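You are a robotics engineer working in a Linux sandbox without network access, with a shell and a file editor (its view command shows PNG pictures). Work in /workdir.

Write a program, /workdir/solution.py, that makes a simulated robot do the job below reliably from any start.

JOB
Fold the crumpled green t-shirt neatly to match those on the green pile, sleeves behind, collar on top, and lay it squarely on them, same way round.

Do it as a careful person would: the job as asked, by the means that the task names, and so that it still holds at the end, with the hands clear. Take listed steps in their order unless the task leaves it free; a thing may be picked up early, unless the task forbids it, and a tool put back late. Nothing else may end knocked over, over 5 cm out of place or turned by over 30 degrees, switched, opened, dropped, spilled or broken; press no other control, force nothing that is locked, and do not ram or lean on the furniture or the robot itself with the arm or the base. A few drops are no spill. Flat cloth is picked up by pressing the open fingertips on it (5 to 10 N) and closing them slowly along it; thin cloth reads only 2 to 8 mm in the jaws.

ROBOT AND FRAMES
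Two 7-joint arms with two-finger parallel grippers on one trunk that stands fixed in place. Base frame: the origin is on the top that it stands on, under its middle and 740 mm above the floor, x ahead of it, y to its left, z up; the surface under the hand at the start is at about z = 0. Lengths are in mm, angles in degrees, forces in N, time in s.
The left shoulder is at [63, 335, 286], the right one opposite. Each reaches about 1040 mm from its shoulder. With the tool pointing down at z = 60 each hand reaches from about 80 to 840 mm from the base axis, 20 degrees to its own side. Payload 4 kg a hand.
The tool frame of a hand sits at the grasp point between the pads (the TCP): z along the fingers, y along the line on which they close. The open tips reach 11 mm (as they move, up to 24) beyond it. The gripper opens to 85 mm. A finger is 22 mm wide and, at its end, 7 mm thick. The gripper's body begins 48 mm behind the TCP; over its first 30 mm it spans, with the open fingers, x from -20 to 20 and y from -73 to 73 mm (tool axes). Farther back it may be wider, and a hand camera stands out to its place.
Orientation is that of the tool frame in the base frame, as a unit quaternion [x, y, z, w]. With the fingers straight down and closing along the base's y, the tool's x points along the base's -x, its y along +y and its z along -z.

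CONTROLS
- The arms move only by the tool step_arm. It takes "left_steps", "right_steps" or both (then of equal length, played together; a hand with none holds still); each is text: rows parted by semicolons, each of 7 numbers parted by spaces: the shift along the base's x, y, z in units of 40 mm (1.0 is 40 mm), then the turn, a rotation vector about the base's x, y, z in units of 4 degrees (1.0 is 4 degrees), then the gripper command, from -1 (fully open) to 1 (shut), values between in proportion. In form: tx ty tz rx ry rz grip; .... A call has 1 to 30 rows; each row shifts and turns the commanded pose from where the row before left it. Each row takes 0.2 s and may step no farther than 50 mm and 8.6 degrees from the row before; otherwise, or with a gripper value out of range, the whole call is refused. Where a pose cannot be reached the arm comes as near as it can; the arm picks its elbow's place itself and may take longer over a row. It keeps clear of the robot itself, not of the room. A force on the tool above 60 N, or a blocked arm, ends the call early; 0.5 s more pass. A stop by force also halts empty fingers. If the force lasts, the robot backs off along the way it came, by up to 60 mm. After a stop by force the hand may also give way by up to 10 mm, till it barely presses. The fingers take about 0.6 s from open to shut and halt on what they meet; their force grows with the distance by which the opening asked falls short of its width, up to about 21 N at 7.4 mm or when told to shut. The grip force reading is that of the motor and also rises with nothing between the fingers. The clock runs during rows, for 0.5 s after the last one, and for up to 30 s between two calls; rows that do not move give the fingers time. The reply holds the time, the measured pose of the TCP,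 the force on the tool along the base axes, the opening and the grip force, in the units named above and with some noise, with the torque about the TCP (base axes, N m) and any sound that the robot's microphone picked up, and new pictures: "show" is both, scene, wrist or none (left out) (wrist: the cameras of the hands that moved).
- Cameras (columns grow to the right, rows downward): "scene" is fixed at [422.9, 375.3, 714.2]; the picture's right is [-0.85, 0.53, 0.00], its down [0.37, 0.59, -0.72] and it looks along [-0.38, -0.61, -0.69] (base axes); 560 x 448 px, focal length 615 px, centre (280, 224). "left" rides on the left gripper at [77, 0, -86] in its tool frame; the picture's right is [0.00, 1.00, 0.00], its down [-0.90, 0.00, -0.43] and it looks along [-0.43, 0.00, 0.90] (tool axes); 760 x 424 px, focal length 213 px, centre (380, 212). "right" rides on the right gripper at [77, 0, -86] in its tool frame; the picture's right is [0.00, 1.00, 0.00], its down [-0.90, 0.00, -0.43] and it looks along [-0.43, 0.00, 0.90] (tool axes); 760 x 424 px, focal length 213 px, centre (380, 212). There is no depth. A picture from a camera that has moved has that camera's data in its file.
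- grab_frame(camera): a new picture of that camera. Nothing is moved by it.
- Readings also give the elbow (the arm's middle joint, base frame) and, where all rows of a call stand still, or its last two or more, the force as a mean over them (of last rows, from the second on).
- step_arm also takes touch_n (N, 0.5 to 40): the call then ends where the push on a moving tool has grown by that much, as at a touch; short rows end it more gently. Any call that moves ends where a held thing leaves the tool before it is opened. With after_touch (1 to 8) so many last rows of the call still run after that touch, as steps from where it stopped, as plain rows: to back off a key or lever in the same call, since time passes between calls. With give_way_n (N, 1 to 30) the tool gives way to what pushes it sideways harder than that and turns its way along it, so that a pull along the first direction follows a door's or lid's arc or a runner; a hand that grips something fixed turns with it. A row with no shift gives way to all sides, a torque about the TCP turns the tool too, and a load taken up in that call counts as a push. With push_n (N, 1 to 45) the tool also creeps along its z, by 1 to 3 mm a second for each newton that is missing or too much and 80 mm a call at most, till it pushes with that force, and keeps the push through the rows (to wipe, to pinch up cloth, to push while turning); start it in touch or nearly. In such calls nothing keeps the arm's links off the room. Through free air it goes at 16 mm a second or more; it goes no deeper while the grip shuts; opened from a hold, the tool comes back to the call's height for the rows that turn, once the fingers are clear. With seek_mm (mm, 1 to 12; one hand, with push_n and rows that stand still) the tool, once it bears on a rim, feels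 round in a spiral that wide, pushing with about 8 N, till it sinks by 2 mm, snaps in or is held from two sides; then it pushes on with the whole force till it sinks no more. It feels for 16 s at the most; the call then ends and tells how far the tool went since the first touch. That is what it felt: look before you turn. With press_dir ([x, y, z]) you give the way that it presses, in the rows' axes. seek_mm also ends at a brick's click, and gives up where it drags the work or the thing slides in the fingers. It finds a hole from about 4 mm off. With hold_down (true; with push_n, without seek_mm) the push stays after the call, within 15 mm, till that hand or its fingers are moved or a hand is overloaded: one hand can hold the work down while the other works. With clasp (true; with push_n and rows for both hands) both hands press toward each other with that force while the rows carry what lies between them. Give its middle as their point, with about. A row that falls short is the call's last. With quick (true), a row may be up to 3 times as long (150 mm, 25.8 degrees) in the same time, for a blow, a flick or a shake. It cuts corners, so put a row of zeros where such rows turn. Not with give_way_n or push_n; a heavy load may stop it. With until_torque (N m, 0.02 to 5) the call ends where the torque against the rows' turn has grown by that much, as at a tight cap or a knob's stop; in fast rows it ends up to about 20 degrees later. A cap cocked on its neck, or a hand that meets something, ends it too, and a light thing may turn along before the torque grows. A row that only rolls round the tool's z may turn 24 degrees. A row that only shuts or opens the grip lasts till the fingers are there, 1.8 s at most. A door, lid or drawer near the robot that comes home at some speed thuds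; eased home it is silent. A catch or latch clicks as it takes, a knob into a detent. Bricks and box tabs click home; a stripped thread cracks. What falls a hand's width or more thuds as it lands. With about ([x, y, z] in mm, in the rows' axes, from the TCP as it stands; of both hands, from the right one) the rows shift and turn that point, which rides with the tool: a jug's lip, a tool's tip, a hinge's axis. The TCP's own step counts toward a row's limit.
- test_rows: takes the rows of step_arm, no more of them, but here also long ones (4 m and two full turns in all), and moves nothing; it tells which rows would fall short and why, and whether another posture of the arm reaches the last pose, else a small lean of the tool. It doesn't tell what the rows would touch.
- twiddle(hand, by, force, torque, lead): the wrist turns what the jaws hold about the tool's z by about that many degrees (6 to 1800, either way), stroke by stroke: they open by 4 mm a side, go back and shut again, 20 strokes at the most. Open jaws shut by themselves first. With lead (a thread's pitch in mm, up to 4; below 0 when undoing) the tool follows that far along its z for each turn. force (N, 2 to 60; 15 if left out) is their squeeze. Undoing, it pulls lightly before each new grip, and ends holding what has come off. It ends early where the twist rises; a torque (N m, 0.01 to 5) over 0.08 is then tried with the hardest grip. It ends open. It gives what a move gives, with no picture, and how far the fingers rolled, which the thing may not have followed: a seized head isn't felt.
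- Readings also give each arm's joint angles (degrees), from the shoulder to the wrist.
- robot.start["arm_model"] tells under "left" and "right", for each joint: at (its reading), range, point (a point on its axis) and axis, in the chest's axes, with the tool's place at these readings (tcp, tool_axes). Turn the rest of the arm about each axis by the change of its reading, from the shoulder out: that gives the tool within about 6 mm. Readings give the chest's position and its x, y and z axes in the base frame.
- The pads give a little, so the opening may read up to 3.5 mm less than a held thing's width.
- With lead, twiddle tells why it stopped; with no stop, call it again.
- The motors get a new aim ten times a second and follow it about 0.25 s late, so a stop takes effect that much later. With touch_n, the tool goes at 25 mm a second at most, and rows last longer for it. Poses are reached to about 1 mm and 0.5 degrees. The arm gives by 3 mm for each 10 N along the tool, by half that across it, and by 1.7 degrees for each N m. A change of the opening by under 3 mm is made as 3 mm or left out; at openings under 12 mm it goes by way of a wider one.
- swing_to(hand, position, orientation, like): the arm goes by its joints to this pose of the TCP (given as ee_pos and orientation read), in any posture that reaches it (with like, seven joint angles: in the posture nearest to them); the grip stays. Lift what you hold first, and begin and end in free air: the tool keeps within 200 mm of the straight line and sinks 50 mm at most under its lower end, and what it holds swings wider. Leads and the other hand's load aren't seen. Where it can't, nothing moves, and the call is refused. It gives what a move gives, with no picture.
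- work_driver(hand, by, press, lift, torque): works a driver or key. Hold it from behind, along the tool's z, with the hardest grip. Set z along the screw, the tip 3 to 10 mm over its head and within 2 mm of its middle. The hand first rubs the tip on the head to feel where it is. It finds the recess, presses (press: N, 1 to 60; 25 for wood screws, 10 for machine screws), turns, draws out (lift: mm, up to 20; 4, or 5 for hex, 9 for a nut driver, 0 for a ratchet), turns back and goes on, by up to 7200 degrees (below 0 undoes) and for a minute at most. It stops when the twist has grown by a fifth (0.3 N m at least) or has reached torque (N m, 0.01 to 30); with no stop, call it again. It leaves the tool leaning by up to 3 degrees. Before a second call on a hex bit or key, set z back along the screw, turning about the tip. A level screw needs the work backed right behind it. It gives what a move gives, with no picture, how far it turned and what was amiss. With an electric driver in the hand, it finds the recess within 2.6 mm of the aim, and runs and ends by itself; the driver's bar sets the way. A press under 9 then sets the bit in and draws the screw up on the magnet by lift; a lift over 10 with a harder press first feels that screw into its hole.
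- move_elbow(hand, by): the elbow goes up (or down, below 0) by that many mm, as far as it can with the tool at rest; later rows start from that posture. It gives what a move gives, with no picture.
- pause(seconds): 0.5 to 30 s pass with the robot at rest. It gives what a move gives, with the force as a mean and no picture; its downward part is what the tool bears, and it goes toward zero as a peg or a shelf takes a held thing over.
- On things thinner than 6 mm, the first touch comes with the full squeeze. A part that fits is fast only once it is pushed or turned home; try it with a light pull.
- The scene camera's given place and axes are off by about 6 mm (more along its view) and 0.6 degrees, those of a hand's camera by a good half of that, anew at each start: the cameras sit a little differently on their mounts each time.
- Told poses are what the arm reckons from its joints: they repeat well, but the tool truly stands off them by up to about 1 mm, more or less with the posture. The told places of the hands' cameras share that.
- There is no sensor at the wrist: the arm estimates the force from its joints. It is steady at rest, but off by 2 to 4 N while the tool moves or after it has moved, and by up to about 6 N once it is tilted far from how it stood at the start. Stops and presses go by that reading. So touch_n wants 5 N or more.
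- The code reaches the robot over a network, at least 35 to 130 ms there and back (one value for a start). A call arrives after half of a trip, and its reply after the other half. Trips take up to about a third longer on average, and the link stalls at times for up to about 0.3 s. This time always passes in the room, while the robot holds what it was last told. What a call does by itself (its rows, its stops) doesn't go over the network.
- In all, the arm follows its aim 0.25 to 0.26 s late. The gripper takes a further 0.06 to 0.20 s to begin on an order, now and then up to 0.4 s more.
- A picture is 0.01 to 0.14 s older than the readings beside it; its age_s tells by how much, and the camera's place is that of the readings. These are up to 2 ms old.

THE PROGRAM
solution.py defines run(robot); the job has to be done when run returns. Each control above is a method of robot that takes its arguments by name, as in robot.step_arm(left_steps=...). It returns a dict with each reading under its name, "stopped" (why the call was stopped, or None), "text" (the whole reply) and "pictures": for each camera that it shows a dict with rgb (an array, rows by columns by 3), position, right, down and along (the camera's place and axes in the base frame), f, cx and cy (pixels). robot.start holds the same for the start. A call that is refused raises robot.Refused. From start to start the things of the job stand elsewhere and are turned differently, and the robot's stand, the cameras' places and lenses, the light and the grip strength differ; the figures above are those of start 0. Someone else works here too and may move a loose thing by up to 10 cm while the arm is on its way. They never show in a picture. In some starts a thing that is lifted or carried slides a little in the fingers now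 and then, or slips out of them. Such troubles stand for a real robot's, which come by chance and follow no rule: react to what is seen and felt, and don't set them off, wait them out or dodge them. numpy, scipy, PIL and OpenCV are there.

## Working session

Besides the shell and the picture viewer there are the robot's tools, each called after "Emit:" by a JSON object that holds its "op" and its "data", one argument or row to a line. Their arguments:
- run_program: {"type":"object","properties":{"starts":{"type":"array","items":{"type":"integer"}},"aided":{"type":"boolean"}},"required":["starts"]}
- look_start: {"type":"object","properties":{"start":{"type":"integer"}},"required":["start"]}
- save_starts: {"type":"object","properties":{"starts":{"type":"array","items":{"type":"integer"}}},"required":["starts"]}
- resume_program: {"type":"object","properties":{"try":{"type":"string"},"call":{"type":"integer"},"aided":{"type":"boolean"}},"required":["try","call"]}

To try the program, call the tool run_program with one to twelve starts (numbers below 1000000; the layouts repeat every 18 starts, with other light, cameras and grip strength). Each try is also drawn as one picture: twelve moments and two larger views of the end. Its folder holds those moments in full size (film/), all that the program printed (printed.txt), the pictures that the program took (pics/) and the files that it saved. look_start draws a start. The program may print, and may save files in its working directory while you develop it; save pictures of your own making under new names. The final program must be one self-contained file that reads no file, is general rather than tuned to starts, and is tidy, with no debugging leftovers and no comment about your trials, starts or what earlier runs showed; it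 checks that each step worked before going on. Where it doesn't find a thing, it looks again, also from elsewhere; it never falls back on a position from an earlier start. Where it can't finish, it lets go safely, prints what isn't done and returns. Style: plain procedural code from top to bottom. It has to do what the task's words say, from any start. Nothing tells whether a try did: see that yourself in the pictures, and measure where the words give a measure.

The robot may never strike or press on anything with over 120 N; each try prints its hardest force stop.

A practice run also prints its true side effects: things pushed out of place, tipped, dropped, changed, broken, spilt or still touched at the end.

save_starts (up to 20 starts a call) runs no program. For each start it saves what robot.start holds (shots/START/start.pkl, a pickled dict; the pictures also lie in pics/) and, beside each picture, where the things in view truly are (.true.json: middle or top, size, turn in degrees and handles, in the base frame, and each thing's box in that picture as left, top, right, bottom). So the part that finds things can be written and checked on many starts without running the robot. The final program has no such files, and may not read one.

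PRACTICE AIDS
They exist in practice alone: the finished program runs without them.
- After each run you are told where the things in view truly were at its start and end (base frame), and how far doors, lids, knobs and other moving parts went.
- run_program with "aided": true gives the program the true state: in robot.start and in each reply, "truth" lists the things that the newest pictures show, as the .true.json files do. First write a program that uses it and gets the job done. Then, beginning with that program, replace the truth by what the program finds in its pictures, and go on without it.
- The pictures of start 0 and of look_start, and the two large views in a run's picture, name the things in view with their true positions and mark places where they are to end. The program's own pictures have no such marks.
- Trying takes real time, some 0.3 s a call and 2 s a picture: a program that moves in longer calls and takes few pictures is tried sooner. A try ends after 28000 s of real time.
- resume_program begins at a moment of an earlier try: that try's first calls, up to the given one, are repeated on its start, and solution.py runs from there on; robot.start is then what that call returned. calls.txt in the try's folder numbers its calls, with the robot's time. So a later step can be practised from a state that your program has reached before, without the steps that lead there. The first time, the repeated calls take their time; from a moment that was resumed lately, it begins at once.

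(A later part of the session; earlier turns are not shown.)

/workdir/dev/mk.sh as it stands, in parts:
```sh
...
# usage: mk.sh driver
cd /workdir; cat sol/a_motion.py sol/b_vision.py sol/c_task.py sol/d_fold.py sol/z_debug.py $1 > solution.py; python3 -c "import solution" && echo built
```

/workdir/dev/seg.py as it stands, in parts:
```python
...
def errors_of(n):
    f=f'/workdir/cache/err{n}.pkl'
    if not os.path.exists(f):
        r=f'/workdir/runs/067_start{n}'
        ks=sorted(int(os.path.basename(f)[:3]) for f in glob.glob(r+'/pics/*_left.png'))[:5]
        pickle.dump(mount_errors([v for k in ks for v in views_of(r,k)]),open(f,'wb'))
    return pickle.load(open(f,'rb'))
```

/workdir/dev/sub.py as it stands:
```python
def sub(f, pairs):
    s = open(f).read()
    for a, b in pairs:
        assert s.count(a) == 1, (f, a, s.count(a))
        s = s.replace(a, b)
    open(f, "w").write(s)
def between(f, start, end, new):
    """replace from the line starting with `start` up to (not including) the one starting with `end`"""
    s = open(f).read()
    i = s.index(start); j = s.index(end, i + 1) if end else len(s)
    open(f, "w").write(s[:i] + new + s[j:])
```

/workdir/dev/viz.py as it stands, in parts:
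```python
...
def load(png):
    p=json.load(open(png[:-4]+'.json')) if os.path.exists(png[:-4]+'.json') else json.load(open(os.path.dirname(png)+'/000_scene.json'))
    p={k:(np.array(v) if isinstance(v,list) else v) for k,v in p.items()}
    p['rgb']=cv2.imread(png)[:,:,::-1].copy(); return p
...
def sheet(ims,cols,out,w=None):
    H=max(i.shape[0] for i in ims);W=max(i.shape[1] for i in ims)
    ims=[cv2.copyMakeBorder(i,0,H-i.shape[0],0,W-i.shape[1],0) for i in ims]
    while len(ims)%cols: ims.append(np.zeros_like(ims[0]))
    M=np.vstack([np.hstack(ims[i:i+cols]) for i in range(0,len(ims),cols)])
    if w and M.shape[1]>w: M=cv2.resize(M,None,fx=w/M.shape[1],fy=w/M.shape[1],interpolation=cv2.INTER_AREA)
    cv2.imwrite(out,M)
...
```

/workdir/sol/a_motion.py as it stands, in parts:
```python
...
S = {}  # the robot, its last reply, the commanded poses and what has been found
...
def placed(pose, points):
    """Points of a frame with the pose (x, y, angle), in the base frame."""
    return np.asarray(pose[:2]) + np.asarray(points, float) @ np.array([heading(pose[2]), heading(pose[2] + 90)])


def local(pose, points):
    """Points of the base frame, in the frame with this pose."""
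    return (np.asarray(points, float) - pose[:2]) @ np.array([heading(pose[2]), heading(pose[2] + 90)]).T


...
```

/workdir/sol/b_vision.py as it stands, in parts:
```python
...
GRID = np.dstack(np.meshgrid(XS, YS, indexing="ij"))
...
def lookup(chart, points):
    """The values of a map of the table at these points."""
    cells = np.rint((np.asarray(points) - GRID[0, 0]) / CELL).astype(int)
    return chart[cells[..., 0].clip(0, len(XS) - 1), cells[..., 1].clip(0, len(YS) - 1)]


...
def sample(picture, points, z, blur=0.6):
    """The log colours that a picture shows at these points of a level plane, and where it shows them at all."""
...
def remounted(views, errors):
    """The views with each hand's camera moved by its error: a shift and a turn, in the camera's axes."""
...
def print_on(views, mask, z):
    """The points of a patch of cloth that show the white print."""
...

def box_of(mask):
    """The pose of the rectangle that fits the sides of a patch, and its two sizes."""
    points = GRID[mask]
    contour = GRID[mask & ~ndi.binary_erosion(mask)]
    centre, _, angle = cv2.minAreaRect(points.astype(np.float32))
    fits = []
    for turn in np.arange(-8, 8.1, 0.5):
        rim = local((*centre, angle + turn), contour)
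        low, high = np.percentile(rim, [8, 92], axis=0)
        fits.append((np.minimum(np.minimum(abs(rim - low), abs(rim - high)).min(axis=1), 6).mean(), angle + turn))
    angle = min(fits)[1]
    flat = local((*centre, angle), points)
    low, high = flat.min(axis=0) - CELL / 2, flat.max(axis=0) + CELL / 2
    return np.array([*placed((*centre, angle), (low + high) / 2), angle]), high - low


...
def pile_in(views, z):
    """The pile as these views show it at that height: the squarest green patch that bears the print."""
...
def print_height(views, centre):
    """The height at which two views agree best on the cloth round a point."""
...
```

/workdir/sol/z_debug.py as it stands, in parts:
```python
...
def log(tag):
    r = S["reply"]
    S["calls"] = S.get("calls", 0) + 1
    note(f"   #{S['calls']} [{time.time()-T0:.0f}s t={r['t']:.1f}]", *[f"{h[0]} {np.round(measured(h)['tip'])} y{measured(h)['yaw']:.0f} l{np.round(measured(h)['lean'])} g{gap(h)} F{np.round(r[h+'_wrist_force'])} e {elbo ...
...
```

View /workdir/v/a.png

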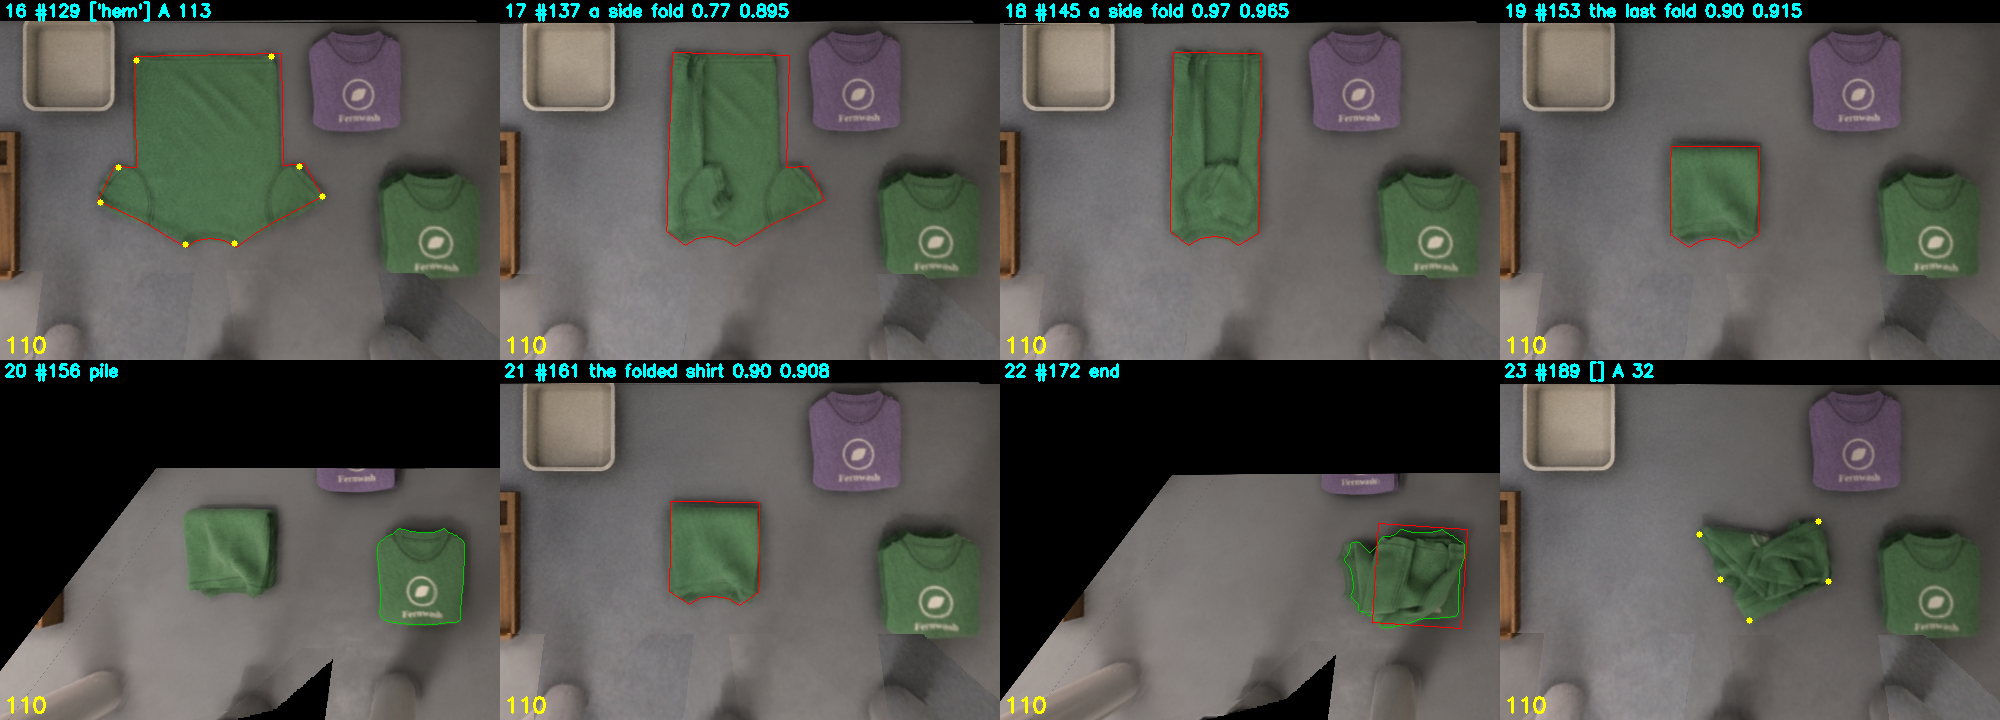

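```bash
cd /workdir; for n in 110 111 112 113 114 115 120 123 124 125; do echo == $n; python3 - $n <<'E'
import sys,re
L=open(f'runs/066_start{sys.argv[1]}/log.txt').read().split('\n')
for i,l in enumerate(L):
    if l.startswith('CHECK the folded'):
        print(l[:120])
        for m in L[i+1:i+14]:
            if m.startswith('   #'):
                g=re.findall(r' g([\d.]+)',m); z=re.findall(r'[lr] \[ *(\S+) +(\S+) +(\S+?)\]',m)
                if float(g[0])<12: print('     ',g,z)
            elif not m.startswith('   truth'): print('  ',m[:150])
E
done 2>&1 | cut -c1-170
```

```text
== 110
CHECK the folded shirt [268.8  26.5  -0.6] 0.9 0.908 50:-90/88 110:-89/91 180:-89/89 u 9/196
      chosen 64 -19 33 [(254, array([  6.2, -12.1])), (269, array([9.4, 9.9]))]
      ['4.3', '2.9'] [('308.', '95.', '20.'), ('307.', '-41.', '19.')]
      ['4.1', '2.9'] [('257.', '-312.', '266.'), ('248.', '-449.', '262.')]
      ['4.1', '2.9'] [('392.', '-321.', '82.'), ('385.', '-456.', '76.')]
   print height 76 0.862489925069668
== 111
CHECK the folded shirt [219.7  72.8  -1.6] 0.94 0.943 50:-88/87 110:-86/86 180:-86/84 u 5/205
      no plan 0 0
      no plan 0 0
      chosen 18 -43 55 [(268, array([-2.8, -9.9])), (88, array([-2.2, 10.1]))]
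      ['5.9', '6.8'] [('404.', '131.', '18.'), ('402.', '5.', '17.')]
      ['4.3', '6.8'] [('515.', '127.', '10.'), ('512.', '3.', '9.')]
   CHECK the folded shirt [329.9  72.8  -2.5] 0.97 0.95 50:-89/86 110:-86/86 180:-87/85 u -0/207
      chosen 45 -8 12 [(252, array([ 5. , -1.6])), (267, array([6. , 9.7]))]
CHECK the folded shirt [329.9  72.8  -2.5] 0.97 0.95 50:-89/86 110:-86/86 180:-87/85 u -0/207
      chosen 45 -8 12 [(252, array([ 5. , -1.6])), (267, array([6. , 9.7]))]
      ['8.1', '7.1'] [('404.', '138.', '12.'), ('397.', '1.', '14.')]
      ['8.1', '7.1'] [('187.', '-266.', '245.'), ('192.', '-402.', '244.')]
      ['7.8', '7.1'] [('307.', '-262.', '81.'), ('312.', '-398.', '80.')]
   print height 77 0.9842776721548188
== 112
CHECK the folded shirt [ 216.2 -229.3    1. ] 0.96 0.943 50:-96/87 110:-97/92 180:-90/90 u 5/206
      no plan 0 0
      no plan 0 0
      test_rows 10 right hand would fall short: row 8, 9, 10, 11, 12, 13, 14, 15, 16, 17, 18, 19, 20, 21, 22, 23, 24, 25, 26, 27, 28, 29, 30 (row 8: join
      test_rows 10 left hand would fall short: row 6 (row 6: the arm would meet the other arm; short by 22.0 mm and 6.0 degrees; another posture of the a
      test_rows 10 left hand would fall short: row 7 (row 7: the arm would meet the other arm; short by 28.0 mm and 8.0 degrees; another posture of the a
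      test_rows 10 left hand would fall short: row 8 (row 8: the arm would meet the other arm; short by 10.0 mm and 3.0 degrees; another posture of the a
      test_rows 10 right hand would fall short: row 6, 7, 8, 9, 10, 11, 12, 13, 14, 15, 16, 17, 18, 19, 20, 21, 22, 23, 24, 25, 26, 27, 28, 29, 30 (row 6
      test_rows 10 left hand would fall short: row 6 (row 6: the arm would meet the other arm; short by 27.0 mm and 8.0 degrees; another posture of the a
      test_rows 10 left hand would fall short: row 6 (row 6: the arm would meet the other arm; short by 23.0 mm and 7.0 degrees; another posture of the a
      test_rows 10 left hand would fall short: row 6 (row 6: the arm would meet the other arm; short by 11.0 mm and 3.0 degrees; another posture of the a
      chosen 12 -14 18 [(271, array([ -2.2, -20. ])), (271, array([-2.8, 20. ]))]
CHECK the folded shirt [ 331.3 -223.7    0.3] 0.97 0.934 50:-99/89 110:-97/89 180:-89/91 u -1/207
      test_rows 21 left hand would fall short: row 9, 10 (row 9: the arm would meet the other arm; short by 21.0 mm and 2.0 degrees; another posture of t
      test_rows 21 left hand would fall short: row 9, 10 (row 9: the arm would meet the other arm; short by 33.0 mm and 2.0 degrees; another posture of t
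      test_rows 21 left hand would fall short: row 9, 10 (row 9: the arm would meet the other arm; short by 18.0 mm and 1.0 degrees; another posture of t
      test_rows 21 left hand would fall short: row 3, 8, 9, 19, 20, 21 (row 3: the arm would meet the other arm; short by 99.0 mm and 27.0 degrees; anoth
      test_rows 21 left hand would fall short: row 2, 3, 9, 19, 20, 21 (row 2: the arm would meet the other arm; short by 9.0 mm and 3.0 degrees; another
      test_rows 21 left hand would fall short: row 3, 8, 9, 19, 20, 21 (row 3: the arm would meet the other arm; short by 99.0 mm and 28.0 degrees; anoth
      test_rows 21 left hand would fall short: row 2, 9, 19, 20, 21 (row 2: the arm would meet the other arm; short by 77.0 mm and 19.0 degrees; another 
      test_rows 21 left hand would fall short: row 3, 8, 9, 19 (row 3: the arm would meet the other arm; short by 97.0 mm and 32.0 degrees; another postu
      test_rows 21 left hand would fall short: row 2, 19, 20, 21 (row 2: the arm would meet the other arm; short by 10.0 mm and 2.0 degrees; another post
      test_rows 21 left hand would fall short: row 2, 3, 9, 19, 20, 21 (row 2: the arm would meet the other arm; short by 58.0 mm and 14.0 degrees; anoth
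      test_rows 21 left hand would fall short: row 3, 8, 9, 19 (row 3: the arm would meet the other arm; short by 94.0 mm and 31.0 degrees; another postu
      test_rows 21 left hand would fall short: row 3, 8, 9, 19, 20, 21 (row 3: the arm would meet the other arm; short by 89.0 mm and 21.0 degrees; anoth
      test_rows 21 left hand would fall short: row 9, 10 (row 9: the arm would meet the other arm; short by 15.0 mm and 1.0 degrees; another posture of t
== 113
CHECK the folded shirt [253.8  27.1  -0.2] 0.96 0.94 50:-89/95 110:-89/95 180:-87/87 u 2/204
      chosen 72 -13 26 [(255, array([  4.4, -11.5])), (270, array([ 5.5, 10. ]))]
      ['6.5', '7.6'] [('316.', '99.', '17.'), ('315.', '-38.', '14.')]
      ['6.1', '7.6'] [('247.', '-320.', '251.'), ('248.', '-456.', '247.')]
      ['6.1', '7.6'] [('370.', '-317.', '81.'), ('373.', '-453.', '78.')]
== 114
CHECK the folded shirt [283.  -67.1  -2.5] 0.96 0.937 50:-85/84 110:-86/84 180:-81/83 u 3/204
      chosen 232 -18 31 [(253, array([  3. , -11.4])), (268, array([6.5, 9.7]))]
      ['7.6', '8.1'] [('351.', '2.', '16.'), ('342.', '-138.', '16.')]
      ['7.6', '8.1'] [('248.', '-414.', '251.'), ('247.', '-554.', '247.')]
      ['7.6', '8.1'] [('372.', '-411.', '82.'), ('372.', '-551.', '78.')]
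== 115
CHECK the folded shirt [ 212.5 -213.2   -2. ] 0.97 0.95 50:-87/89 110:-89/89 180:-89/88 u 5/205
      no plan 0 0
      no plan 0 0
      chosen 10 -43 52 [(268, array([-2.8, -9.9])), (88, array([-2.2, 10.1]))]
      ['5.9', '5.6'] [('394.', '-157.', '16.'), ('394.', '-282.', '22.')]
      ['5.9', '5.9'] [('506.', '-161.', '10.'), ('506.', '-286.', '9.')]
   CHECK the folded shirt [ 323.8 -214.4   -3.4] 0.97 0.959 50:-87/90 110:-89/89 180:-89/87 u 3/207
CHECK the folded shirt [ 323.8 -214.4   -3.4] 0.97 0.959 50:-87/90 110:-89/89 180:-89/87 u 3/207
      no plan 0 64
      no plan 0 64
   TROUBLE the hands cannot both reach the pile
      find_shirt [(np.float64(0.29), array([ 148.3, -148.4,  357.1])), (np.float64(0.35), array([397.3,  77.2, 267.2]))]
   SPREAD [] None skirt 0.6 [410.2  77.9 266.8] yoke 0.4 [ 283.4 -277.5   57. ] area 34388 []
   drag_out right (array([ 524.6, -137.2]), -129.47502682521733, np.float64(0.025577490736439057))
      chosen 2 -44 52 [(141, array([-1.6, -1.9])), (180, array([0., 0.]))]
CHECK the folded shirt [ 213.9 -217.3   -0.5] 0.97 0.955 50:-88/90 110:-88/88 180:-85/85 u 5/204
      no plan 0 0
      no plan 0 0
      chosen 10 -43 50 [(270, array([ -2.6, -10. ])), (90, array([-2.4, 10. ]))]
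      ['5.9', '3.6'] [('393.', '-156.', '19.'), ('397.', '-281.', '18.')]
      ['6.4', '3.6'] [('504.', '-157.', '11.'), ('508.', '-282.', '9.')]
   CHECK the folded shirt [ 320.5 -216.8   -1.3] 0.97 0.959 50:-88/90 110:-89/87 180:-85/85 u -1/207
      no plan 0 64
CHECK the folded shirt [ 320.5 -216.8   -1.3] 0.97 0.959 50:-88/90 110:-89/87 180:-85/85 u -1/207
      no plan 0 64
      no plan 0 64
   TROUBLE the hands cannot both reach the pile
      find_shirt [(np.float64(0.29), array([376.2,  76.5, 270.6])), (np.float64(0.35), array([376. ,  76.4, 270.6]))]
   SPREAD [] None skirt 0.6 [386.1  77.3 270.7] yoke 0.4 [ 282.6 -285.3   60.8] area 34544 []
   drag_out right (array([ 520.6, -133.2]), -130.10209779458677, np.float64(0.0016846005142483467))
      chosen 2 -44 56 [(140, array([-1.6, -1.9])), (180, array([0., 0.]))]
CHECK the folded shirt [ 217.7 -205.1   -2.5] 0.95 0.914 50:-85/88 110:-86/82 180:-87/77 u 5/204
      no plan 0 0
      no plan 0 0
      chosen 12 -43 55 [(267, array([-2.9, -9.9])), (87, array([-2.1, 10.1]))]
      ['6.4', '6.7'] [('400.', '-150.', '20.'), ('395.', '-275.', '17.')]
      ['6.4', '7.3'] [('510.', '-154.', '11.'), ('506.', '-279.', '10.')]
   CHECK the folded shirt [ 327.7 -210.3   -2.7] 0.96 0.918 50:-85/87 110:-87/84 180:-86/79 u 1/206
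      chosen 15 2 11 [(252, array([  2.8, -11.4])), (267, array([ 5. , -0.2]))]
CHECK the folded shirt [ 327.7 -210.3   -2.7] 0.96 0.918 50:-85/87 110:-87/84 180:-86/79 u 1/206
      chosen 15 2 11 [(252, array([  2.8, -11.4])), (267, array([ 5. , -0.2]))]
      ['5.9', '8.1'] [('396.', '-143.', '18.'), ('393.', '-281.', '11.')]
      ['5.9', '7.6'] [('217.', '-564.', '253.'), ('221.', '-701.', '242.')]
      ['5.9', '7.6'] [('312.', '-563.', '87.'), ('317.', '-699.', '77.')]
   print height 83 0.9456873089795302
== 120
CHECK the folded shirt [224.1 120.7   0.9] 0.96 0.949 50:-88/89 110:-92/88 180:-92/89 u 3/206
      no plan 0 0
      no plan 0 0
      chosen 18 -43 55 [(271, array([ -2.3, -10. ])), (91, array([-2.7, 10. ]))]
      ['3.3', '6.3'] [('408.', '186.', '17.'), ('411.', '61.', '17.')]
      ['3.3', '6.3'] [('518.', '186.', '11.'), ('521.', '63.', '11.')]
   CHECK the folded shirt [338.4 124.6   1. ] 0.97 0.949 50:-87/89 110:-91/90 180:-88/86 u 1/207
      chosen 39 0 12 [(256, array([ 5.1, -1.3])), (271, array([ 5.3, 10.1]))]
CHECK the folded shirt [338.4 124.6   1. ] 0.97 0.949 50:-87/89 110:-91/90 180:-88/86 u 1/207
      chosen 39 0 12 [(256, array([ 5.1, -1.3])), (271, array([ 5.3, 10.1]))]
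      ['7.8', '6.7'] [('407.', '193.', '12.'), ('410.', '56.', '14.')]
      ['7.0', '6.7'] [('194.', '-223.', '246.'), ('198.', '-358.', '242.')]
      ['7.0', '6.7'] [('315.', '-220.', '80.'), ('319.', '-355.', '77.')]
   print height 84 0.973609891270149
== 123
CHECK the folded shirt [219.  -70.6  -2. ] 0.96 0.941 50:-90/91 110:-90/91 180:-83/87 u 5/204
      no plan 0 0
      no plan 0 0
      chosen 20 -43 55 [(268, array([-2.8, -9.9])), (88, array([-2.1, 10.1]))]
      ['3.9', '6.2'] [('405.', '-15.', '17.'), ('401.', '-139.', '18.')]
      ['4.3', '6.2'] [('515.', '-20.', '11.'), ('511.', '-143.', '10.')]
   CHECK the folded shirt [332.8 -70.4  -3.5] 0.96 0.958 50:-91/92 110:-89/91 180:-85/87 u 2/209
      chosen 147 -14 19 [(251, array([  2.3, -11.3])), (266, array([5.6, 9.7]))]
CHECK the folded shirt [332.8 -70.4  -3.5] 0.96 0.958 50:-91/92 110:-89/91 180:-85/87 u 2/209
      chosen 147 -14 19 [(251, array([  2.3, -11.3])), (266, array([5.6, 9.7]))]
      ['6.6', '7.4'] [('408.', '-5.', '16.'), ('399.', '-142.', '13.')]
      ['6.6', '7.0'] [('200.', '-417.', '247.'), ('203.', '-554.', '245.')]
      ['6.6', '7.0'] [('320.', '-414.', '82.'), ('323.', '-551.', '80.')]
== 124
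CHECK the folded shirt [ 252.1 -169.2   -0.9] 0.97 0.944 50:-82/88 110:-87/85 180:-86/86 u 3/203
      no plan 0 0
      no plan 0 0
      chosen 18 -43 55 [(269, array([ -2.7, -10. ])), (89, array([-2.3, 10. ]))]
      ['8.0', '4.1'] [('431.', '-110.', '17.'), ('433.', '-234.', '16.')]
      ['8.0', '4.1'] [('542.', '-112.', '10.'), ('544.', '-236.', '9.')]
   CHECK the folded shirt [ 366.  -166.9   -2.2] 0.97 0.943 50:-85/89 110:-87/85 180:-86/88 u -0/205
      chosen 33 -15 28 [(253, array([  2.6, -11.3])), (268, array([5.7, 9.8]))]
CHECK the folded shirt [ 366.  -166.9   -2.2] 0.97 0.943 50:-85/89 110:-87/85 180:-86/88 u -0/205
      chosen 33 -15 28 [(253, array([  2.6, -11.3])), (268, array([5.7, 9.8]))]
      ['6.5', '6.8'] [('436.', '-101.', '16.'), ('430.', '-237.', '12.')]
      ['6.5', '6.8'] [('271.', '-517.', '249.'), ('274.', '-655.', '241.')]
      ['6.5', '6.8'] [('367.', '-514.', '83.'), ('370.', '-652.', '75.')]
   print height 88 0.9582008695890286
== 125
CHECK the folded shirt [278.8 -54.    0.2] 0.9 0.886 50:-86/88 110:-86/84 180:-85/81 u 7/203
      chosen 256 -22 35 [(255, array([  4.3, -11.5])), (270, array([ 7.6, 10. ]))]
      ['3.2', '5.1'] [('332.', '15.', '17.'), ('334.', '-123.', '18.')]
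      ['2.9', '5.1'] [('260.', '-408.', '257.'), ('255.', '-546.', '253.')]
      ['2.9', '4.8'] [('389.', '-414.', '82.'), ('385.', '-551.', '77.')]
```

```bash
cd /workdir/dev; cat > t23.py <<'E'
from seg import *
np.set_printoptions(precision=1)
ims=[]
for n in (108,109,110,112,113,115,123,124):
    r=f'/workdir/runs/066_start{n}'; E=errors_of(n); S.update(pickle.load(open(r+'/maps.pkl','rb')))
    fs=sorted(glob.glob(r+'/pics/0*_right.png'))[2:4]
    raw=[('right',load(f)) for f in fs]
    for views in (raw,remounted(raw,E)):
        top=print_height(views,S['pile']['pose'][:2]); p=pile_in(views,top-12)
        print(n,top,p['pose'],p['size'],print_on(views,p['mask'],top).mean(0),end=' | ')
    print()
    P=p['pose'][:2]+np.dstack(np.meshgrid(np.arange(130,-130,-.7),np.arange(130,-130,-.7),indexing='ij'))
    im=(np.mean([np.exp(sample(q,P,top-12,.3)[0])-4 for h,q in views],0)*1.4).clip(0,255).astype(np.uint8)[:,:,::-1].copy()
    m=lookup(p['mask'],P); im[m&~ndi.binary_erosion(m)]=(0,255,255)
    box=placed(p['pose'],np.array([(1,1),(1,-1),(-1,-1),(-1,1)])*p['size']/2)
    cv2.polylines(im,[((P[0,0]-box)[:,::-1]/.7).astype(np.int32)],True,(0,0,255)); ims.append(im)
sheet(ims,4,'/workdir/v/a.png')
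E
python3 t23.py
```

```text
108 56 [ 277.2 -486.3 -178.5] [193.9 176.9] [ 237.4 -489.7] | 108 56 [ 282. -483. -180.] [194. 176.] [ 241.8 -486.1] | 
109 58 [ 288.  -431.4 -177. ] [195.  177.6] [ 248.2 -432.4] | 109 57 [ 283.2 -434.2 -178.5] [194.  176.6] [ 244.5 -437.1] | 
110 52 [ 326.1 -387.8 -179. ] [195.3 176.6] [ 286.5 -388.1] | 110 57 [ 334.2 -385.3 -178.5] [195.9 178.4] [ 294.7 -385.2] | 
112 55 [ 286.4 -637.9 -177.5] [197.2 179.2] [ 244.3 -637.7] | 112 56 [ 284.2 -635.3 -178.5] [196.  178.3] [ 243.  -636.7] | 
113 57 [ 332.6 -382.9  177. ] [197.6 178. ] [ 292.4 -386.9] | 113 57 [ 332.3 -384.9 -178. ] [196.4 176.7] [ 292.2 -385.1] | 
115 49 [ 281.8 -632.9 -177.5] [198.1 177.9] [ 241.5 -634.5] | 115 57 [ 282.3 -633.  -178. ] [196.4 176.6] [ 241.5 -635.4] | 
123 61 [ 289. -484. -180.] [196. 178.] [ 249.  -488.1] | 123 55 [ 283.7 -485.8 -178. ] [197.8 179.1] [ 243.5 -488.7] | 
124 55 [ 333.4 -582.8 -179. ] [193.6 174.7] [ 292.  -584.7] | 124 58 [ 332.2 -583.8 -179. ] [195.1 176.5] [ 290.5 -584.6] | 
```

View /workdir/v/a.png

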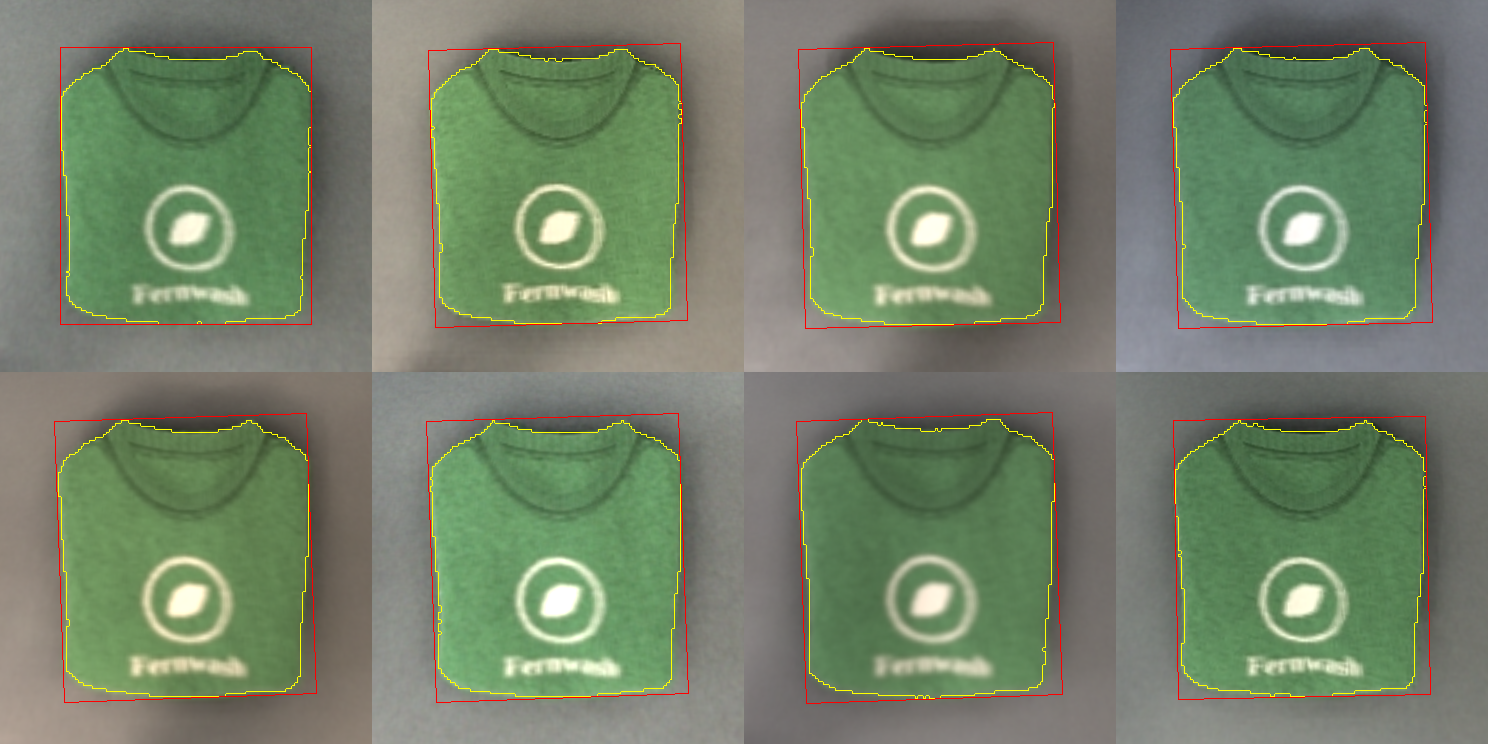

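```bash
cd /workdir; python3 - <<'E'
import sys; sys.path.insert(0,'dev')
from sub import *
s=open('sol/b_vision.py').read()
a=s.index('def box_of(mask):'); b=s.index('    flat = local((*centre, angle), points)\n    low, high = flat.min')
s=s[:a]+'''def box_of(mask):
    """The pose of the rectangle round a patch, along the patch's mirror line, and its two sizes."""
    points = GRID[mask]
    centre, rough = points.mean(axis=0), cv2.minAreaRect(points.astype(np.float32))[2]
    angles = [rough + quarter + turn for quarter in (0, 90) for turn in np.arange(-8, 8.1, 0.5)]
    angle = max(angles, key=lambda a: lookup(mask, placed((*centre, a), local((*centre, a), points) * (1, -1))).mean())
'''+s[b:]
open('sol/b_vision.py','w').write(s)
E
cd dev; python3 t23.py | cut -d'|' -f2; cat t13.py; cat t5.py | head -50; grep -n "REFUSED" -B3 -A1 ../runs/066_start112/log.txt | cut -c1-250 | head -40
```

```text
 108 56 [ 282.1 -483.4 -179.5] [194.6 176.3] [ 241.8 -486.1] 
 109 57 [ 283. -433. -180.] [192. 176.] [ 244.5 -437.1] 
 110 57 [ 334.2 -383.   179. ] [195.3 178. ] [ 294.7 -385.2] 
 112 56 [ 284. -634. -180.] [194. 178.] [ 243.  -636.7] 
 113 57 [ 332.2 -382.5  179. ] [195.2 177. ] [ 292.2 -385.1] 
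 115 57 [ 282. -631. -180.] [194. 176.] [ 241.5 -635.4] 
 123 55 [ 283.2 -484.5 -179.5] [196.5 178.3] [ 243.5 -488.7] 
 124 58 [ 332.1 -582.5  179.5] [194.6 176.1] [ 290.5 -584.6] 
from t5 import *
gy,gx=int(sys.argv[1]),int(sys.argv[2])
rb=layout(gy,gx); pose=S["spot"].copy()+(110,0,0)
package=np.array([*placed(pose,(103,0)),pose[2]]); hang=141
names=["tip","f60","b+","b-","cam+","cam-"]+[f"h{b}" for b in range(135,340,50)]+[f"fore{i}" for i in range(6)]+[f"upper{i}" for i in range(6)]+[f"base{i}" for i in range(6)]
res=[]
for yl,yr in itertools.product((90,270),(90,270)):
  poses={h:{"tip":np.array([*placed(package,(-40,68*SIDE[h])),0]),"yaw":y,"lean":np.zeros(2),"gap":0} for h,y in zip(HANDS,(yl,yr))}
  for ls,lb,rs,rbk in itertools.product((0,10,22,36,48),(0,10,28,45,60),(0,10,22),(0,28,45,60)):
    st=stack_route(poses,package,hang,{"left":(ls,lb),"right":(rs,rbk)})
    p=poses; worst=(999,)
    for k,s in enumerate(st):
        p={h:arrived(p[h],s[h]) for h in HANDS}
        if k<4: continue
        (a,oa),(b,ob)=(plain_arm(h,p[h]) for h in HANDS)
        if a is None or b is None: worst=(-100,);break
        d=cdist(a[:,:3],b[:,:3])-a[:,None,3]-b[:,3]; i,j=np.unravel_index(d.argmin(),d.shape)
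        worst=min(worst,(d.min(),k,names[i],names[j]),(oa,k,"ownL",""),(ob,k,"ownR",""))
    res.append((round(worst[0]),yl,yr,ls,lb,rs,rbk,worst[1:]))
res.sort(reverse=True)
for r in res[:25]: print(r)
print()
for r in res:
    if r[0]>8 and r[6]==28 and r[4] in (28,10,0) and (r[3],r[5]) in ((10,10),(22,0),(0,22),(36,0)): print(r)
from fake import *
def layout(gy,gx):
    rb=setup('../runs/042_start1/maps.pkl'); dy=gy+432; dx=gx-284
    for k in ("things","room"): S[k]=np.roll(S[k],(dx//2,dy//2),(0,1))
    S["walls"]=np.minimum(688+dx-GRID[...,0],GRID[...,1]-(gy-208)); 
    for h in HANDS:
        own, other, trunk = (np.linalg.norm(GRID - at, axis=2) for at in (SHOULDER[h][:2], SHOULDER[OTHER[h]][:2], (0, 0)))
        S["low"][h] = np.minimum.reduce([own - 165, 710 - own, other - 150, trunk - 125, S["walls"] - 55, GRID[..., 0] - 140])
        S["high"][h] = np.minimum.reduce([own - 150, 800 - own, other - 170, trunk - 140, S["walls"] - 60, GRID[..., 0] - 115])
    S["pile"].update(pose=np.array([gx,gy,180.]),size=np.array([197,177.]),top=60,mask=np.roll(S["pile"]["mask"],(dx//2,dy//2),(0,1)))
    S["things"][:45]=False; S["pile height"]=60
    map_room(np.zeros_like(S["things"]),[S["pile"]["mask"]])
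    del S["spot"]; pick_spot(); rest(rb); return rb
LAY=((-632,284),(-582,334),(-482,284),(-482,334),(-432,284),(-432,334),(-382,334),(-332,284),(-282,284))
if __name__=="__main__":
  for gy,gx in LAY[:int(sys.argv[2]) if len(sys.argv)>2 else 9]:
    print("==",gy,gx,end=" "); rb=layout(gy,gx); pose=S["spot"].copy()
    pk=lambda d:(drawn(placed(pose+(d,0,0),outline_with([1,-1],88,210))),pose+(d,0,0))
    for name,f in [x for x in (("+",lambda:fold_side(drawn(placed(pose,OUTLINE)),pose,1,88)),("-",lambda:fold_side(drawn(placed(pose,OUTLINE)),pose,-1,88)),("B",lambda:fold_in_half(drawn(placed(pose,outline_with([1,-1],88))),pose)),("T",lambda:perform(plan_stack(*pk(0),68))),("S",lambda:slide_out(*pk(0),110)),("U",lambda:perform(plan_stack(*pk(110),68)))) if x[0] in sys.argv[1]]:
        rest(rb); t=time.time(); print(name,end="")
        try: f()
        except Trouble as e: print(e)
103-   #63 [899s t=222.7] l [408. -52. 402.] y180 l[ 1. -1.] g84.8 F[-2.  0.  0.] e 21 j 43 30 -10 45 5 104 -50 | r [ 407. -356.  400.] y180 l[ 0. -0.] g84.8 F[-2. -2. -2.] e -187 j 59 30 109 82 151 -106 -137 |
104-ELBOW OFF right 197 [  24.1    4.4   31.6   80.7  175.   -95.3 -173.1] [59.3, 29.7, 108.6, 81.6, 150.7, -106.3, -137.4]
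105-   truth [[585, -188, 12], [591, -352, 3], [310, -433, 8], [300, -260, 26]] neck [220.0, -217.0, 2.0] open 0.74 top 27.0
106:REFUSED it found no way there; nothing moved
107-CHECK a side fold [ 211.5 -225.1    0.6] 0.83 0.934 50:-137/85 110:-218/86 180:-135/87 250:-134/89 310:-134/88 370:-133/87 u 4/385
--
117-   #70 [971s t=246.4] l [408. -53. 403.] y180 l[ 1. -1.] g85.1 F[-1.  0.  2.] e 32 j 40 30 -18 45 9 104 -53 | r [ 407. -356.  402.] y180 l[ 0. -1.] g85.1 F[-1.  0. -2.] e -158 j 63 24 103 82 157 -102 -145 |
118-ELBOW OFF right 26 [  64.1   20.3   98.8   81.8  159.7 -100.4 -148.8] [62.9, 23.8, 102.6, 81.5, 156.6, -102.3, -144.8]
119-   truth [[587, -185, 12], [593, -264, 14], [295, -214, 21], [301, -262, 18]] neck [220.0, -219.0, 2.0] open 0.57 top 30.0
120:REFUSED it found no way there; nothing moved
121-CHECK a side fold [ 215.4 -235.     2.3] 0.97 0.969 50:-91/89 110:-92/91 180:-91/90 250:-89/89 310:-88/88 370:-82/88 u 3/386
--
166-   #81 [1121s t=275.5] l [407. -52. 402.] y180 l[ 1. -1.] g85.1 F[-2. -1.  0.] e -21 j 55 29 16 46 -8 104 -43 | r [ 407. -357.  402.] y180 l[-0. -0.] g85.1 F[-0. -0. -1.] e -206 j 56 35 114 81 146 -110 -131 |
167-ELBOW OFF right 237 [  17.8    4.    24.    80.6  175.   -95.2 -174.4] [55.8, 34.9, 113.7, 81.0, 146.3, -110.5, -131.4]
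168-   truth [[259, -199, 9], [258, -284, 23], [293, -214, 12], [302, -263, 11]] neck [222.0, -219.0, 2.0] open 0.31 top 45.0
169:REFUSED it found no way there; nothing moved
170-CHECK the last fold [ 215.7 -231.9    2. ] 0.96 0.944 50:-96/88 110:-96/92 180:-90/90 u 3/207
171-   #82 [1125s t=278.5] l [441. 335. 302.] y180 l[ 0. -0.] g85.1 F[-1. -0.  0.] e -26 j 21 10 27 93 -5 78 6 | r [ 296. -595.  292.] y180 l[ 0. -0.] g85.1 F[-1.  1. -1.] e -160 j 18 24 94 99 155 -83 -100 |
172-   #83 [1127s t=279.7] l [441. 334. 302.] y180 l[ 0. -0.] g85.1 F[-1. -0. -0.] e -25 j 22 10 27 93 -5 78 6 | r [ 296. -685.  291.] y180 l[ 0. -0.] g85.1 F[ 1.  0. -0.] e -168 j -7 32 83 87 148 -88 -91 |
173:REFUSED it found no way there; nothing moved
174-print height 56 0.9782913403096571
--
180-felt 59.69680439743069 56
181-   #88 [1139s t=289.5] l [407. -52. 402.] y180 l[ 1. -1.] g85.1 F[-1. -0. -0.] e -16 j 53 29 13 46 -7 104 -44 | r [ 406. -354.  401.] y180 l[-0. -0.] g85.1 F[-0. -1. -2.] e -209 j 56 35 114 81 146 -111 -131 |
182-   truth [[259, -199, 9], [258, -284, 23], [293, -214, 12], [302, -263, 11]] neck [222.0, -219.0, 2.0] open 0.31 top 45.0
183:REFUSED it found no way there; nothing moved
184-CHECK the folded shirt [ 216.2 -229.3    1. ] 0.96 0.943 50:-96/87 110:-97/92 180:-90/90 u 5/206
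--
201-   #94 [1237s t=304.6] l [ 526. -159.   95.] y271 l[-0. -8.] g30.0 F[-0.  0.  0.] e -60 j 54 57 28 53 -31 71 -120 | r [ 527. -286.   93.] y271 l[-1.  8.] g29.7 F[ 0.  0. -2.] e -175 j 36 46 61 99 129 -68 -47 |
202-   #95 [1241s t=307.7] l [408. -52. 403.] y180 l[ 1. -1.] g85.1 F[-2.  0.  0.] e -17 j 54 29 13 46 -6 104 -44 | r [ 406. -355.  400.] y180 l[-0. -0.] g84.8 F[ 1. -1. -1.] e -204 j 57 34 113 81 147 -110 -132 |
203-   truth [[372, -190, 10], [370, -277, 22], [404, -211, 12], [412, -260, 11]] neck [333.0, -215.0, 2.0] open 0.32 top 42.0
204:REFUSED it found no way there; nothing moved
205-CHECK the folded shirt [ 331.3 -223.7    0.3] 0.97 0.934 50:-99/89 110:-97/89 180:-89/91 u -1/207
```

```bash
cd /workdir; sed -n 88,103p runs/066_start112/log.txt | cut -c1-250; python3 - <<'E'
import glob,re
for f in sorted(glob.glob('runs/06[3-6]_*/log.txt')):
    n=0;first=None;mn=999
    for l in open(f):
        if l.startswith('   #'):
            for j in re.findall(r' j ([-\d ]+)\|',l):
                j=list(map(int,j.split())); mn=min(mn,j[5])
                if j[5]<0: n+=1; first=first or l[:12]
    t=open(f).read()
    if n or 'REFUSED' in t: print(f,n,first,mn,t.count('REFUSED'))
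E
```

```text
   #53 [790s t=184.8] l [382. -78. 180.] y91 l[-0. -0.] g1.7 F[-0. -1. -0.] e 61 j 38 36 -23 79 14 68 27 | r [ 381. -321.  180.] y90 l[-0. -0.] g1.7 F[-2.  0. -1.] e 9 j -3 10 -5 117 1 54 -92 |
   #54 [805s t=187.7] l [579. -78.   9.] y90 l[-0. -0.] g1.7 F[-1. -1.  0.] e 51 j 31 65 -19 51 18 67 43 | r [ 578. -329.    8.] y90 l[-0. -0.] g1.7 F[-2.  0.  0.] e 10 j -1 47 -2 90 2 43 -92 |
   #55 [815s t=190.1] l [597. -78.  93.] y90 l[-0. -0.] g30.0 F[-1.  0. -1.] e 42 j 31 62 -20 40 17 80 46 | r [ 596. -329.   94.] y90 l[-0.  0.] g30.0 F[ 0. -1. -1.] e 12 j -2 41 -3 82 2 57 -92 |
   #56 [819s t=193.4] l [408. -51. 401.] y180 l[ 1. -1.] g85.1 F[-1.  0.  0.] e 10 j 46 29 -4 46 2 104 -49 | r [ 407. -355.  401.] y180 l[-0. -0.] g85.1 F[ 0. -1. -1.] e 14 j -21 6 -19 79 2 95 2 |
   truth [[588, -64, 2], [590, -354, 3], [310, -433, 8], [292, 7, 8]] neck [218.0, -219.0, 2.0] open 0.97 top 16.0
SPREAD ['hem'] [ 207.9 -221.5    1.4] skirt 1.0 [ 209.2 -216.     0.6] yoke 1.0 [ 207.9 -221.5    1.4] area 116092 [1.7, 1.7]
   flat? 0.960252935862692 [-2.8 -8.2] 219.03803915416893 [ 208.5 -220.1    1.2] [ 212. -204.    0.]
   flat 0.96 1.0 379
   chosen 28 -30 32 [(181, array([15.1, -2.2])), (1, array([ 0.1, -2.5]))]
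   #57 [828s t=202.0] l [563. -69. 101.] y1 l[-0. -2.] g27.7 F[-0. -1.  1.] e 89 j 24 58 -36 55 30 74 126 | r [322.  -9. 100.] y181 l[15. -3.] g28.3 F[-1. -2. -0.] e 108 j 34 32 -40 114 49 49 -104 |
   #58 [830s t=203.0] l [563. -69.  34.] y1 l[-0. -2.] g27.7 F[-1.  0. -0.] e 93 j 24 62 -35 59 31 66 124 | r [322. -10.  33.] y181 l[15. -3.] g28.3 F[-0. -2.  0.] e 103 j 40 39 -31 118 60 40 -116 |
   #59 [836s t=204.9] l [563. -69.   1.] y1 l[-0. -2.] g27.7 F[-1. -0.  0.] e 95 j 24 65 -34 60 32 62 123 | r [322.  -9.   5.] y181 l[15. -2.] g28.3 F[ 0. -3.  4.] e 102 j 42 42 -28 119 66 37 -122 |
   #60 [852s t=207.4] l [564. -81.  18.] y1 l[-0. -2.] g2.0 F[-1.  1.  1.] e 91 j 25 64 -34 57 32 65 124 | r [322. -22.  19.] y181 l[15. -2.] g2.5 F[ 0. -2. -2.] e 101 j 40 40 -30 120 63 37 -118 |
   #61 [877s t=211.6] l [ 563. -174.   16.] y-3 l[19. 14.] g2.0 F[0. 1. 1.] e 40 j 51 74 -21 33 44 79 115 | r [ 319. -236.   14.] y177 l[ 1. 26.] g2.5 F[1. 1. 0.] e 19 j -15 36 -4 142 107 -25 -98 |
   #62 [891s t=214.6] l [ 562. -201.  100.] y-3 l[11.  1.] g30.5 F[-0. -1.  2.] e 48 j 45 67 -28 31 36 81 123 | r [ 320. -263.   99.] y177 l[ 6. 13.] g30.5 F[-1. -1. -1.] e -27 j 21 10 26 142 141 -29 -144 |
   #63 [899s t=222.7] l [408. -52. 402.] y180 l[ 1. -1.] g84.8 F[-2.  0.  0.] e 21 j 43 30 -10 45 5 104 -50 | r [ 407. -356.  400.] y180 l[ 0. -0.] g84.8 F[-2. -2. -2.] e -187 j 59 30 109 82 151 -106 -137 |
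runs/063_start23/log.txt 5    #93 [876s -21 0
runs/063_start36/log.txt 1    #132 [118 -30 0
runs/064_start37/log.txt 5    #139 [190 -9 0
runs/064_start45/log.txt 2    #129 [169 -6 0
runs/064_start46/log.txt 2    #145 [206 -12 0
runs/064_start47/log.txt 5    #79 [1199 -9 0
runs/064_start48/log.txt 2    #95 [1274 -22 0
runs/064_start49/log.txt 8    #92 [1380 -16 0
runs/064_start50/log.txt 4    #130 [197 -13 0
runs/064_start51/log.txt 1    #115 [180 -7 0
runs/064_start53/log.txt 3    #99 [1382 -23 0
runs/066_start110/log.txt 8    #132 [195 -14 0
runs/066_start111/log.txt 2    #72 [941s -12 0
runs/066_start112/log.txt 46    #61 [877s -111 6
runs/066_start113/log.txt 6    #176 [243 -11 0
runs/066_start114/log.txt 5    #128 [186 -24 0
runs/066_start115/log.txt 3    #256 [293 -101 0
runs/066_start120/log.txt 2    #150 [187 -19 0
runs/066_start123/log.txt 2    #97 [1402 -11 0
runs/066_start124/log.txt 1    #121 [186 -8 0
runs/066_start125/log.txt 5    #258 [318 -27 0
```

```bash
cd /workdir/dev; cat fake.py; timeout 500 python3 t13.py -632 284
```

```text
"""offline stand-in: follows rows with the solution's own arm model"""
import sys,time,pickle; sys.path.insert(0,'/workdir')
import solution as M
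from solution import *
np.set_printoptions(precision=0,suppress=True,linewidth=200)
M.note=lambda *a: print(*a)
M.log=lambda tag: None
M.snap=lambda *a,**k: None
START=pickle.load(open('/workdir/shots/0/start.pkl','rb'))
class Fake:
    class Refused(Exception): pass
    start=START
    def __init__(s): s.j={h:np.array(START[h+"_joint angles"]) for h in HANDS}; s.g={h:85. for h in HANDS}; s.rows=0; s.wall=999
    def reply(s,text=""):
        r={"stopped":None,"text":text,"pictures":START["pictures"]}
        for h in HANDS:
            p,a,t,R=linkage(h,s.j[h]); r[h+"_ee_pos"]=t; r[h+"_orientation"]=Rot.from_matrix(R).as_quat(); r[h+"_joint angles"]=list(s.j[h]); r[h+"_finger_gap"]=max(s.g[h],2.5); r[h+"_elbow"]=p[3]
        return r
    def sim(s,kw,commit):
        short=False
        for h in HANDS:
            if h+"_steps" in kw:
                rows=np.array([[float(x) for x in r.split()] for r in kw[h+"_steps"].split(";")])
                t0=linkage(h,s.j[h])[2]
                arms=postures(h,rows); j=S["predicted"][h]
                miss=np.linalg.norm(linkage(h,j)[2]-t0-40*rows[:,:3].sum(0))
                if miss>6: short=True
                if commit:
                    s.j[h]=j; s.g[h]=42.5*(1-rows[-1,6]); s.wall=min(s.wall,min(off_walls(a) for a in arms))
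        if commit: s.rows+=len(rows)
        return short
    def step_arm(s,**kw):
        keep=dict(S.get("predicted",{})); r=s.reply("out of reach" if s.sim(kw,True) else ""); S["predicted"]=keep; return r
    def test_rows(s,**kw): return {"text":"fall short" if s.sim(kw,False) else ""}
    def swing_to(s,hand,position,orientation,like):
        from scipy.optimize import least_squares
        R=Rot.from_quat(orientation).as_matrix()
        def f(q):
            p,a,t,T=linkage(hand,q); return np.r_[(t-position),300*rotation_vector(R@T.T),0.02*(q-like)]
        s.j[hand]=least_squares(f,np.array(like,float)).x; return s.reply()
def put(rb,poses):
    for h,p in poses.items():
        toward=azimuth(h,p["tip"]); A=attitude(p["yaw"],p["lean"])
        S["reply"]=rb.swing_to(h,p["tip"]-TIP*A[:,2],Rot.from_matrix(A).as_quat(),np.array([-SIDE[h]*toward,15,0,80,0,85,SIDE[h]*wrap(toward+180-p["yaw"])]))
        S["pose"][h]=dict(measured(h),gap=85.)
def setup(maps):
    S.clear(); rb=Fake(); M.begin(rb); S.update(pickle.load(open(maps,'rb'))); rest(rb); return rb
def rest(rb):
    c=placed(S["spot"],(195,0)); put(rb,{h:upright(c+(0,150*SIDE[h]),400) for h in HANDS}); rb.rows=0; rb.wall=999
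def explain(poses,stations):
    for st in [{}]+stations:
        poses={h:arrived(poses[h],st[h]) if h in st else poses[h] for h in HANDS}
        out=[];arms=[]
        for h in HANDS:
            p=poses[h]; arm,own=plain_arm(h,p); arms.append(arm)
            out.append(f"{h[0]} {p['tip']} y{p['yaw']:.0f} l{tilt_at(h,p)} "+("UNREACH" if arm is None else f"wall {off_walls(arm):.0f} trunk {off_trunk(arm):.0f} tw {2*(170-abs(p['yaw']-azimuth(h,p['tip'])-180)):.0f}"))
        print("    "," | ".join(out),"| apart",None if any(a is None for a in arms) else round(apart(*arms)))
spot [ 212. -212.    0.] 26
(21, 90, 90, 48, 60, 0, 60, (4, 'ownR', ''))
(21, 90, 90, 48, 60, 0, 45, (4, 'ownR', ''))
(21, 90, 90, 48, 60, 0, 28, (4, 'ownR', ''))
(21, 90, 90, 48, 60, 0, 0, (4, 'ownR', ''))
(21, 90, 90, 48, 45, 0, 60, (4, 'ownR', ''))
(21, 90, 90, 48, 45, 0, 45, (4, 'ownR', ''))
(21, 90, 90, 48, 45, 0, 28, (4, 'ownR', ''))
(21, 90, 90, 48, 45, 0, 0, (4, 'ownR', ''))
(21, 90, 90, 48, 28, 0, 60, (4, 'ownR', ''))
(21, 90, 90, 48, 28, 0, 45, (4, 'ownR', ''))
(21, 90, 90, 48, 28, 0, 28, (4, 'ownR', ''))
(21, 90, 90, 48, 28, 0, 0, (4, 'ownR', ''))
(21, 90, 90, 48, 10, 0, 28, (4, 'ownR', ''))
(21, 90, 90, 48, 10, 0, 0, (4, 'ownR', ''))
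(21, 90, 90, 36, 60, 0, 60, (4, 'ownR', ''))
(21, 90, 90, 36, 60, 0, 45, (4, 'ownR', ''))
(21, 90, 90, 36, 60, 0, 28, (4, 'ownR', ''))
(21, 90, 90, 36, 60, 0, 0, (4, 'ownR', ''))
(21, 90, 90, 36, 45, 0, 60, (4, 'ownR', ''))
(21, 90, 90, 36, 45, 0, 45, (4, 'ownR', ''))
(21, 90, 90, 36, 45, 0, 28, (4, 'ownR', ''))
(21, 90, 90, 36, 45, 0, 0, (4, 'ownR', ''))
(21, 90, 90, 36, 28, 0, 60, (4, 'ownR', ''))
(21, 90, 90, 36, 28, 0, 45, (4, 'ownR', ''))
(21, 90, 90, 36, 28, 0, 28, (4, 'ownR', ''))

(21, 90, 90, 36, 28, 0, 28, (4, 'ownR', ''))
(21, 90, 90, 22, 28, 0, 28, (4, 'ownR', ''))
(18, 90, 90, 36, 10, 0, 28, (5, 'h285', 'upper2'))
(14, 90, 270, 36, 28, 0, 28, (5, 'ownR', ''))
(14, 90, 270, 36, 10, 0, 28, (5, 'ownR', ''))
(14, 90, 270, 22, 28, 0, 28, (5, 'ownR', ''))
(14, 90, 270, 10, 28, 10, 28, (5, 'ownR', ''))
(11, 90, 270, 22, 10, 0, 28, (5, 'h285', 'upper2'))
(11, 90, 90, 22, 10, 0, 28, (5, 'h285', 'upper2'))
```

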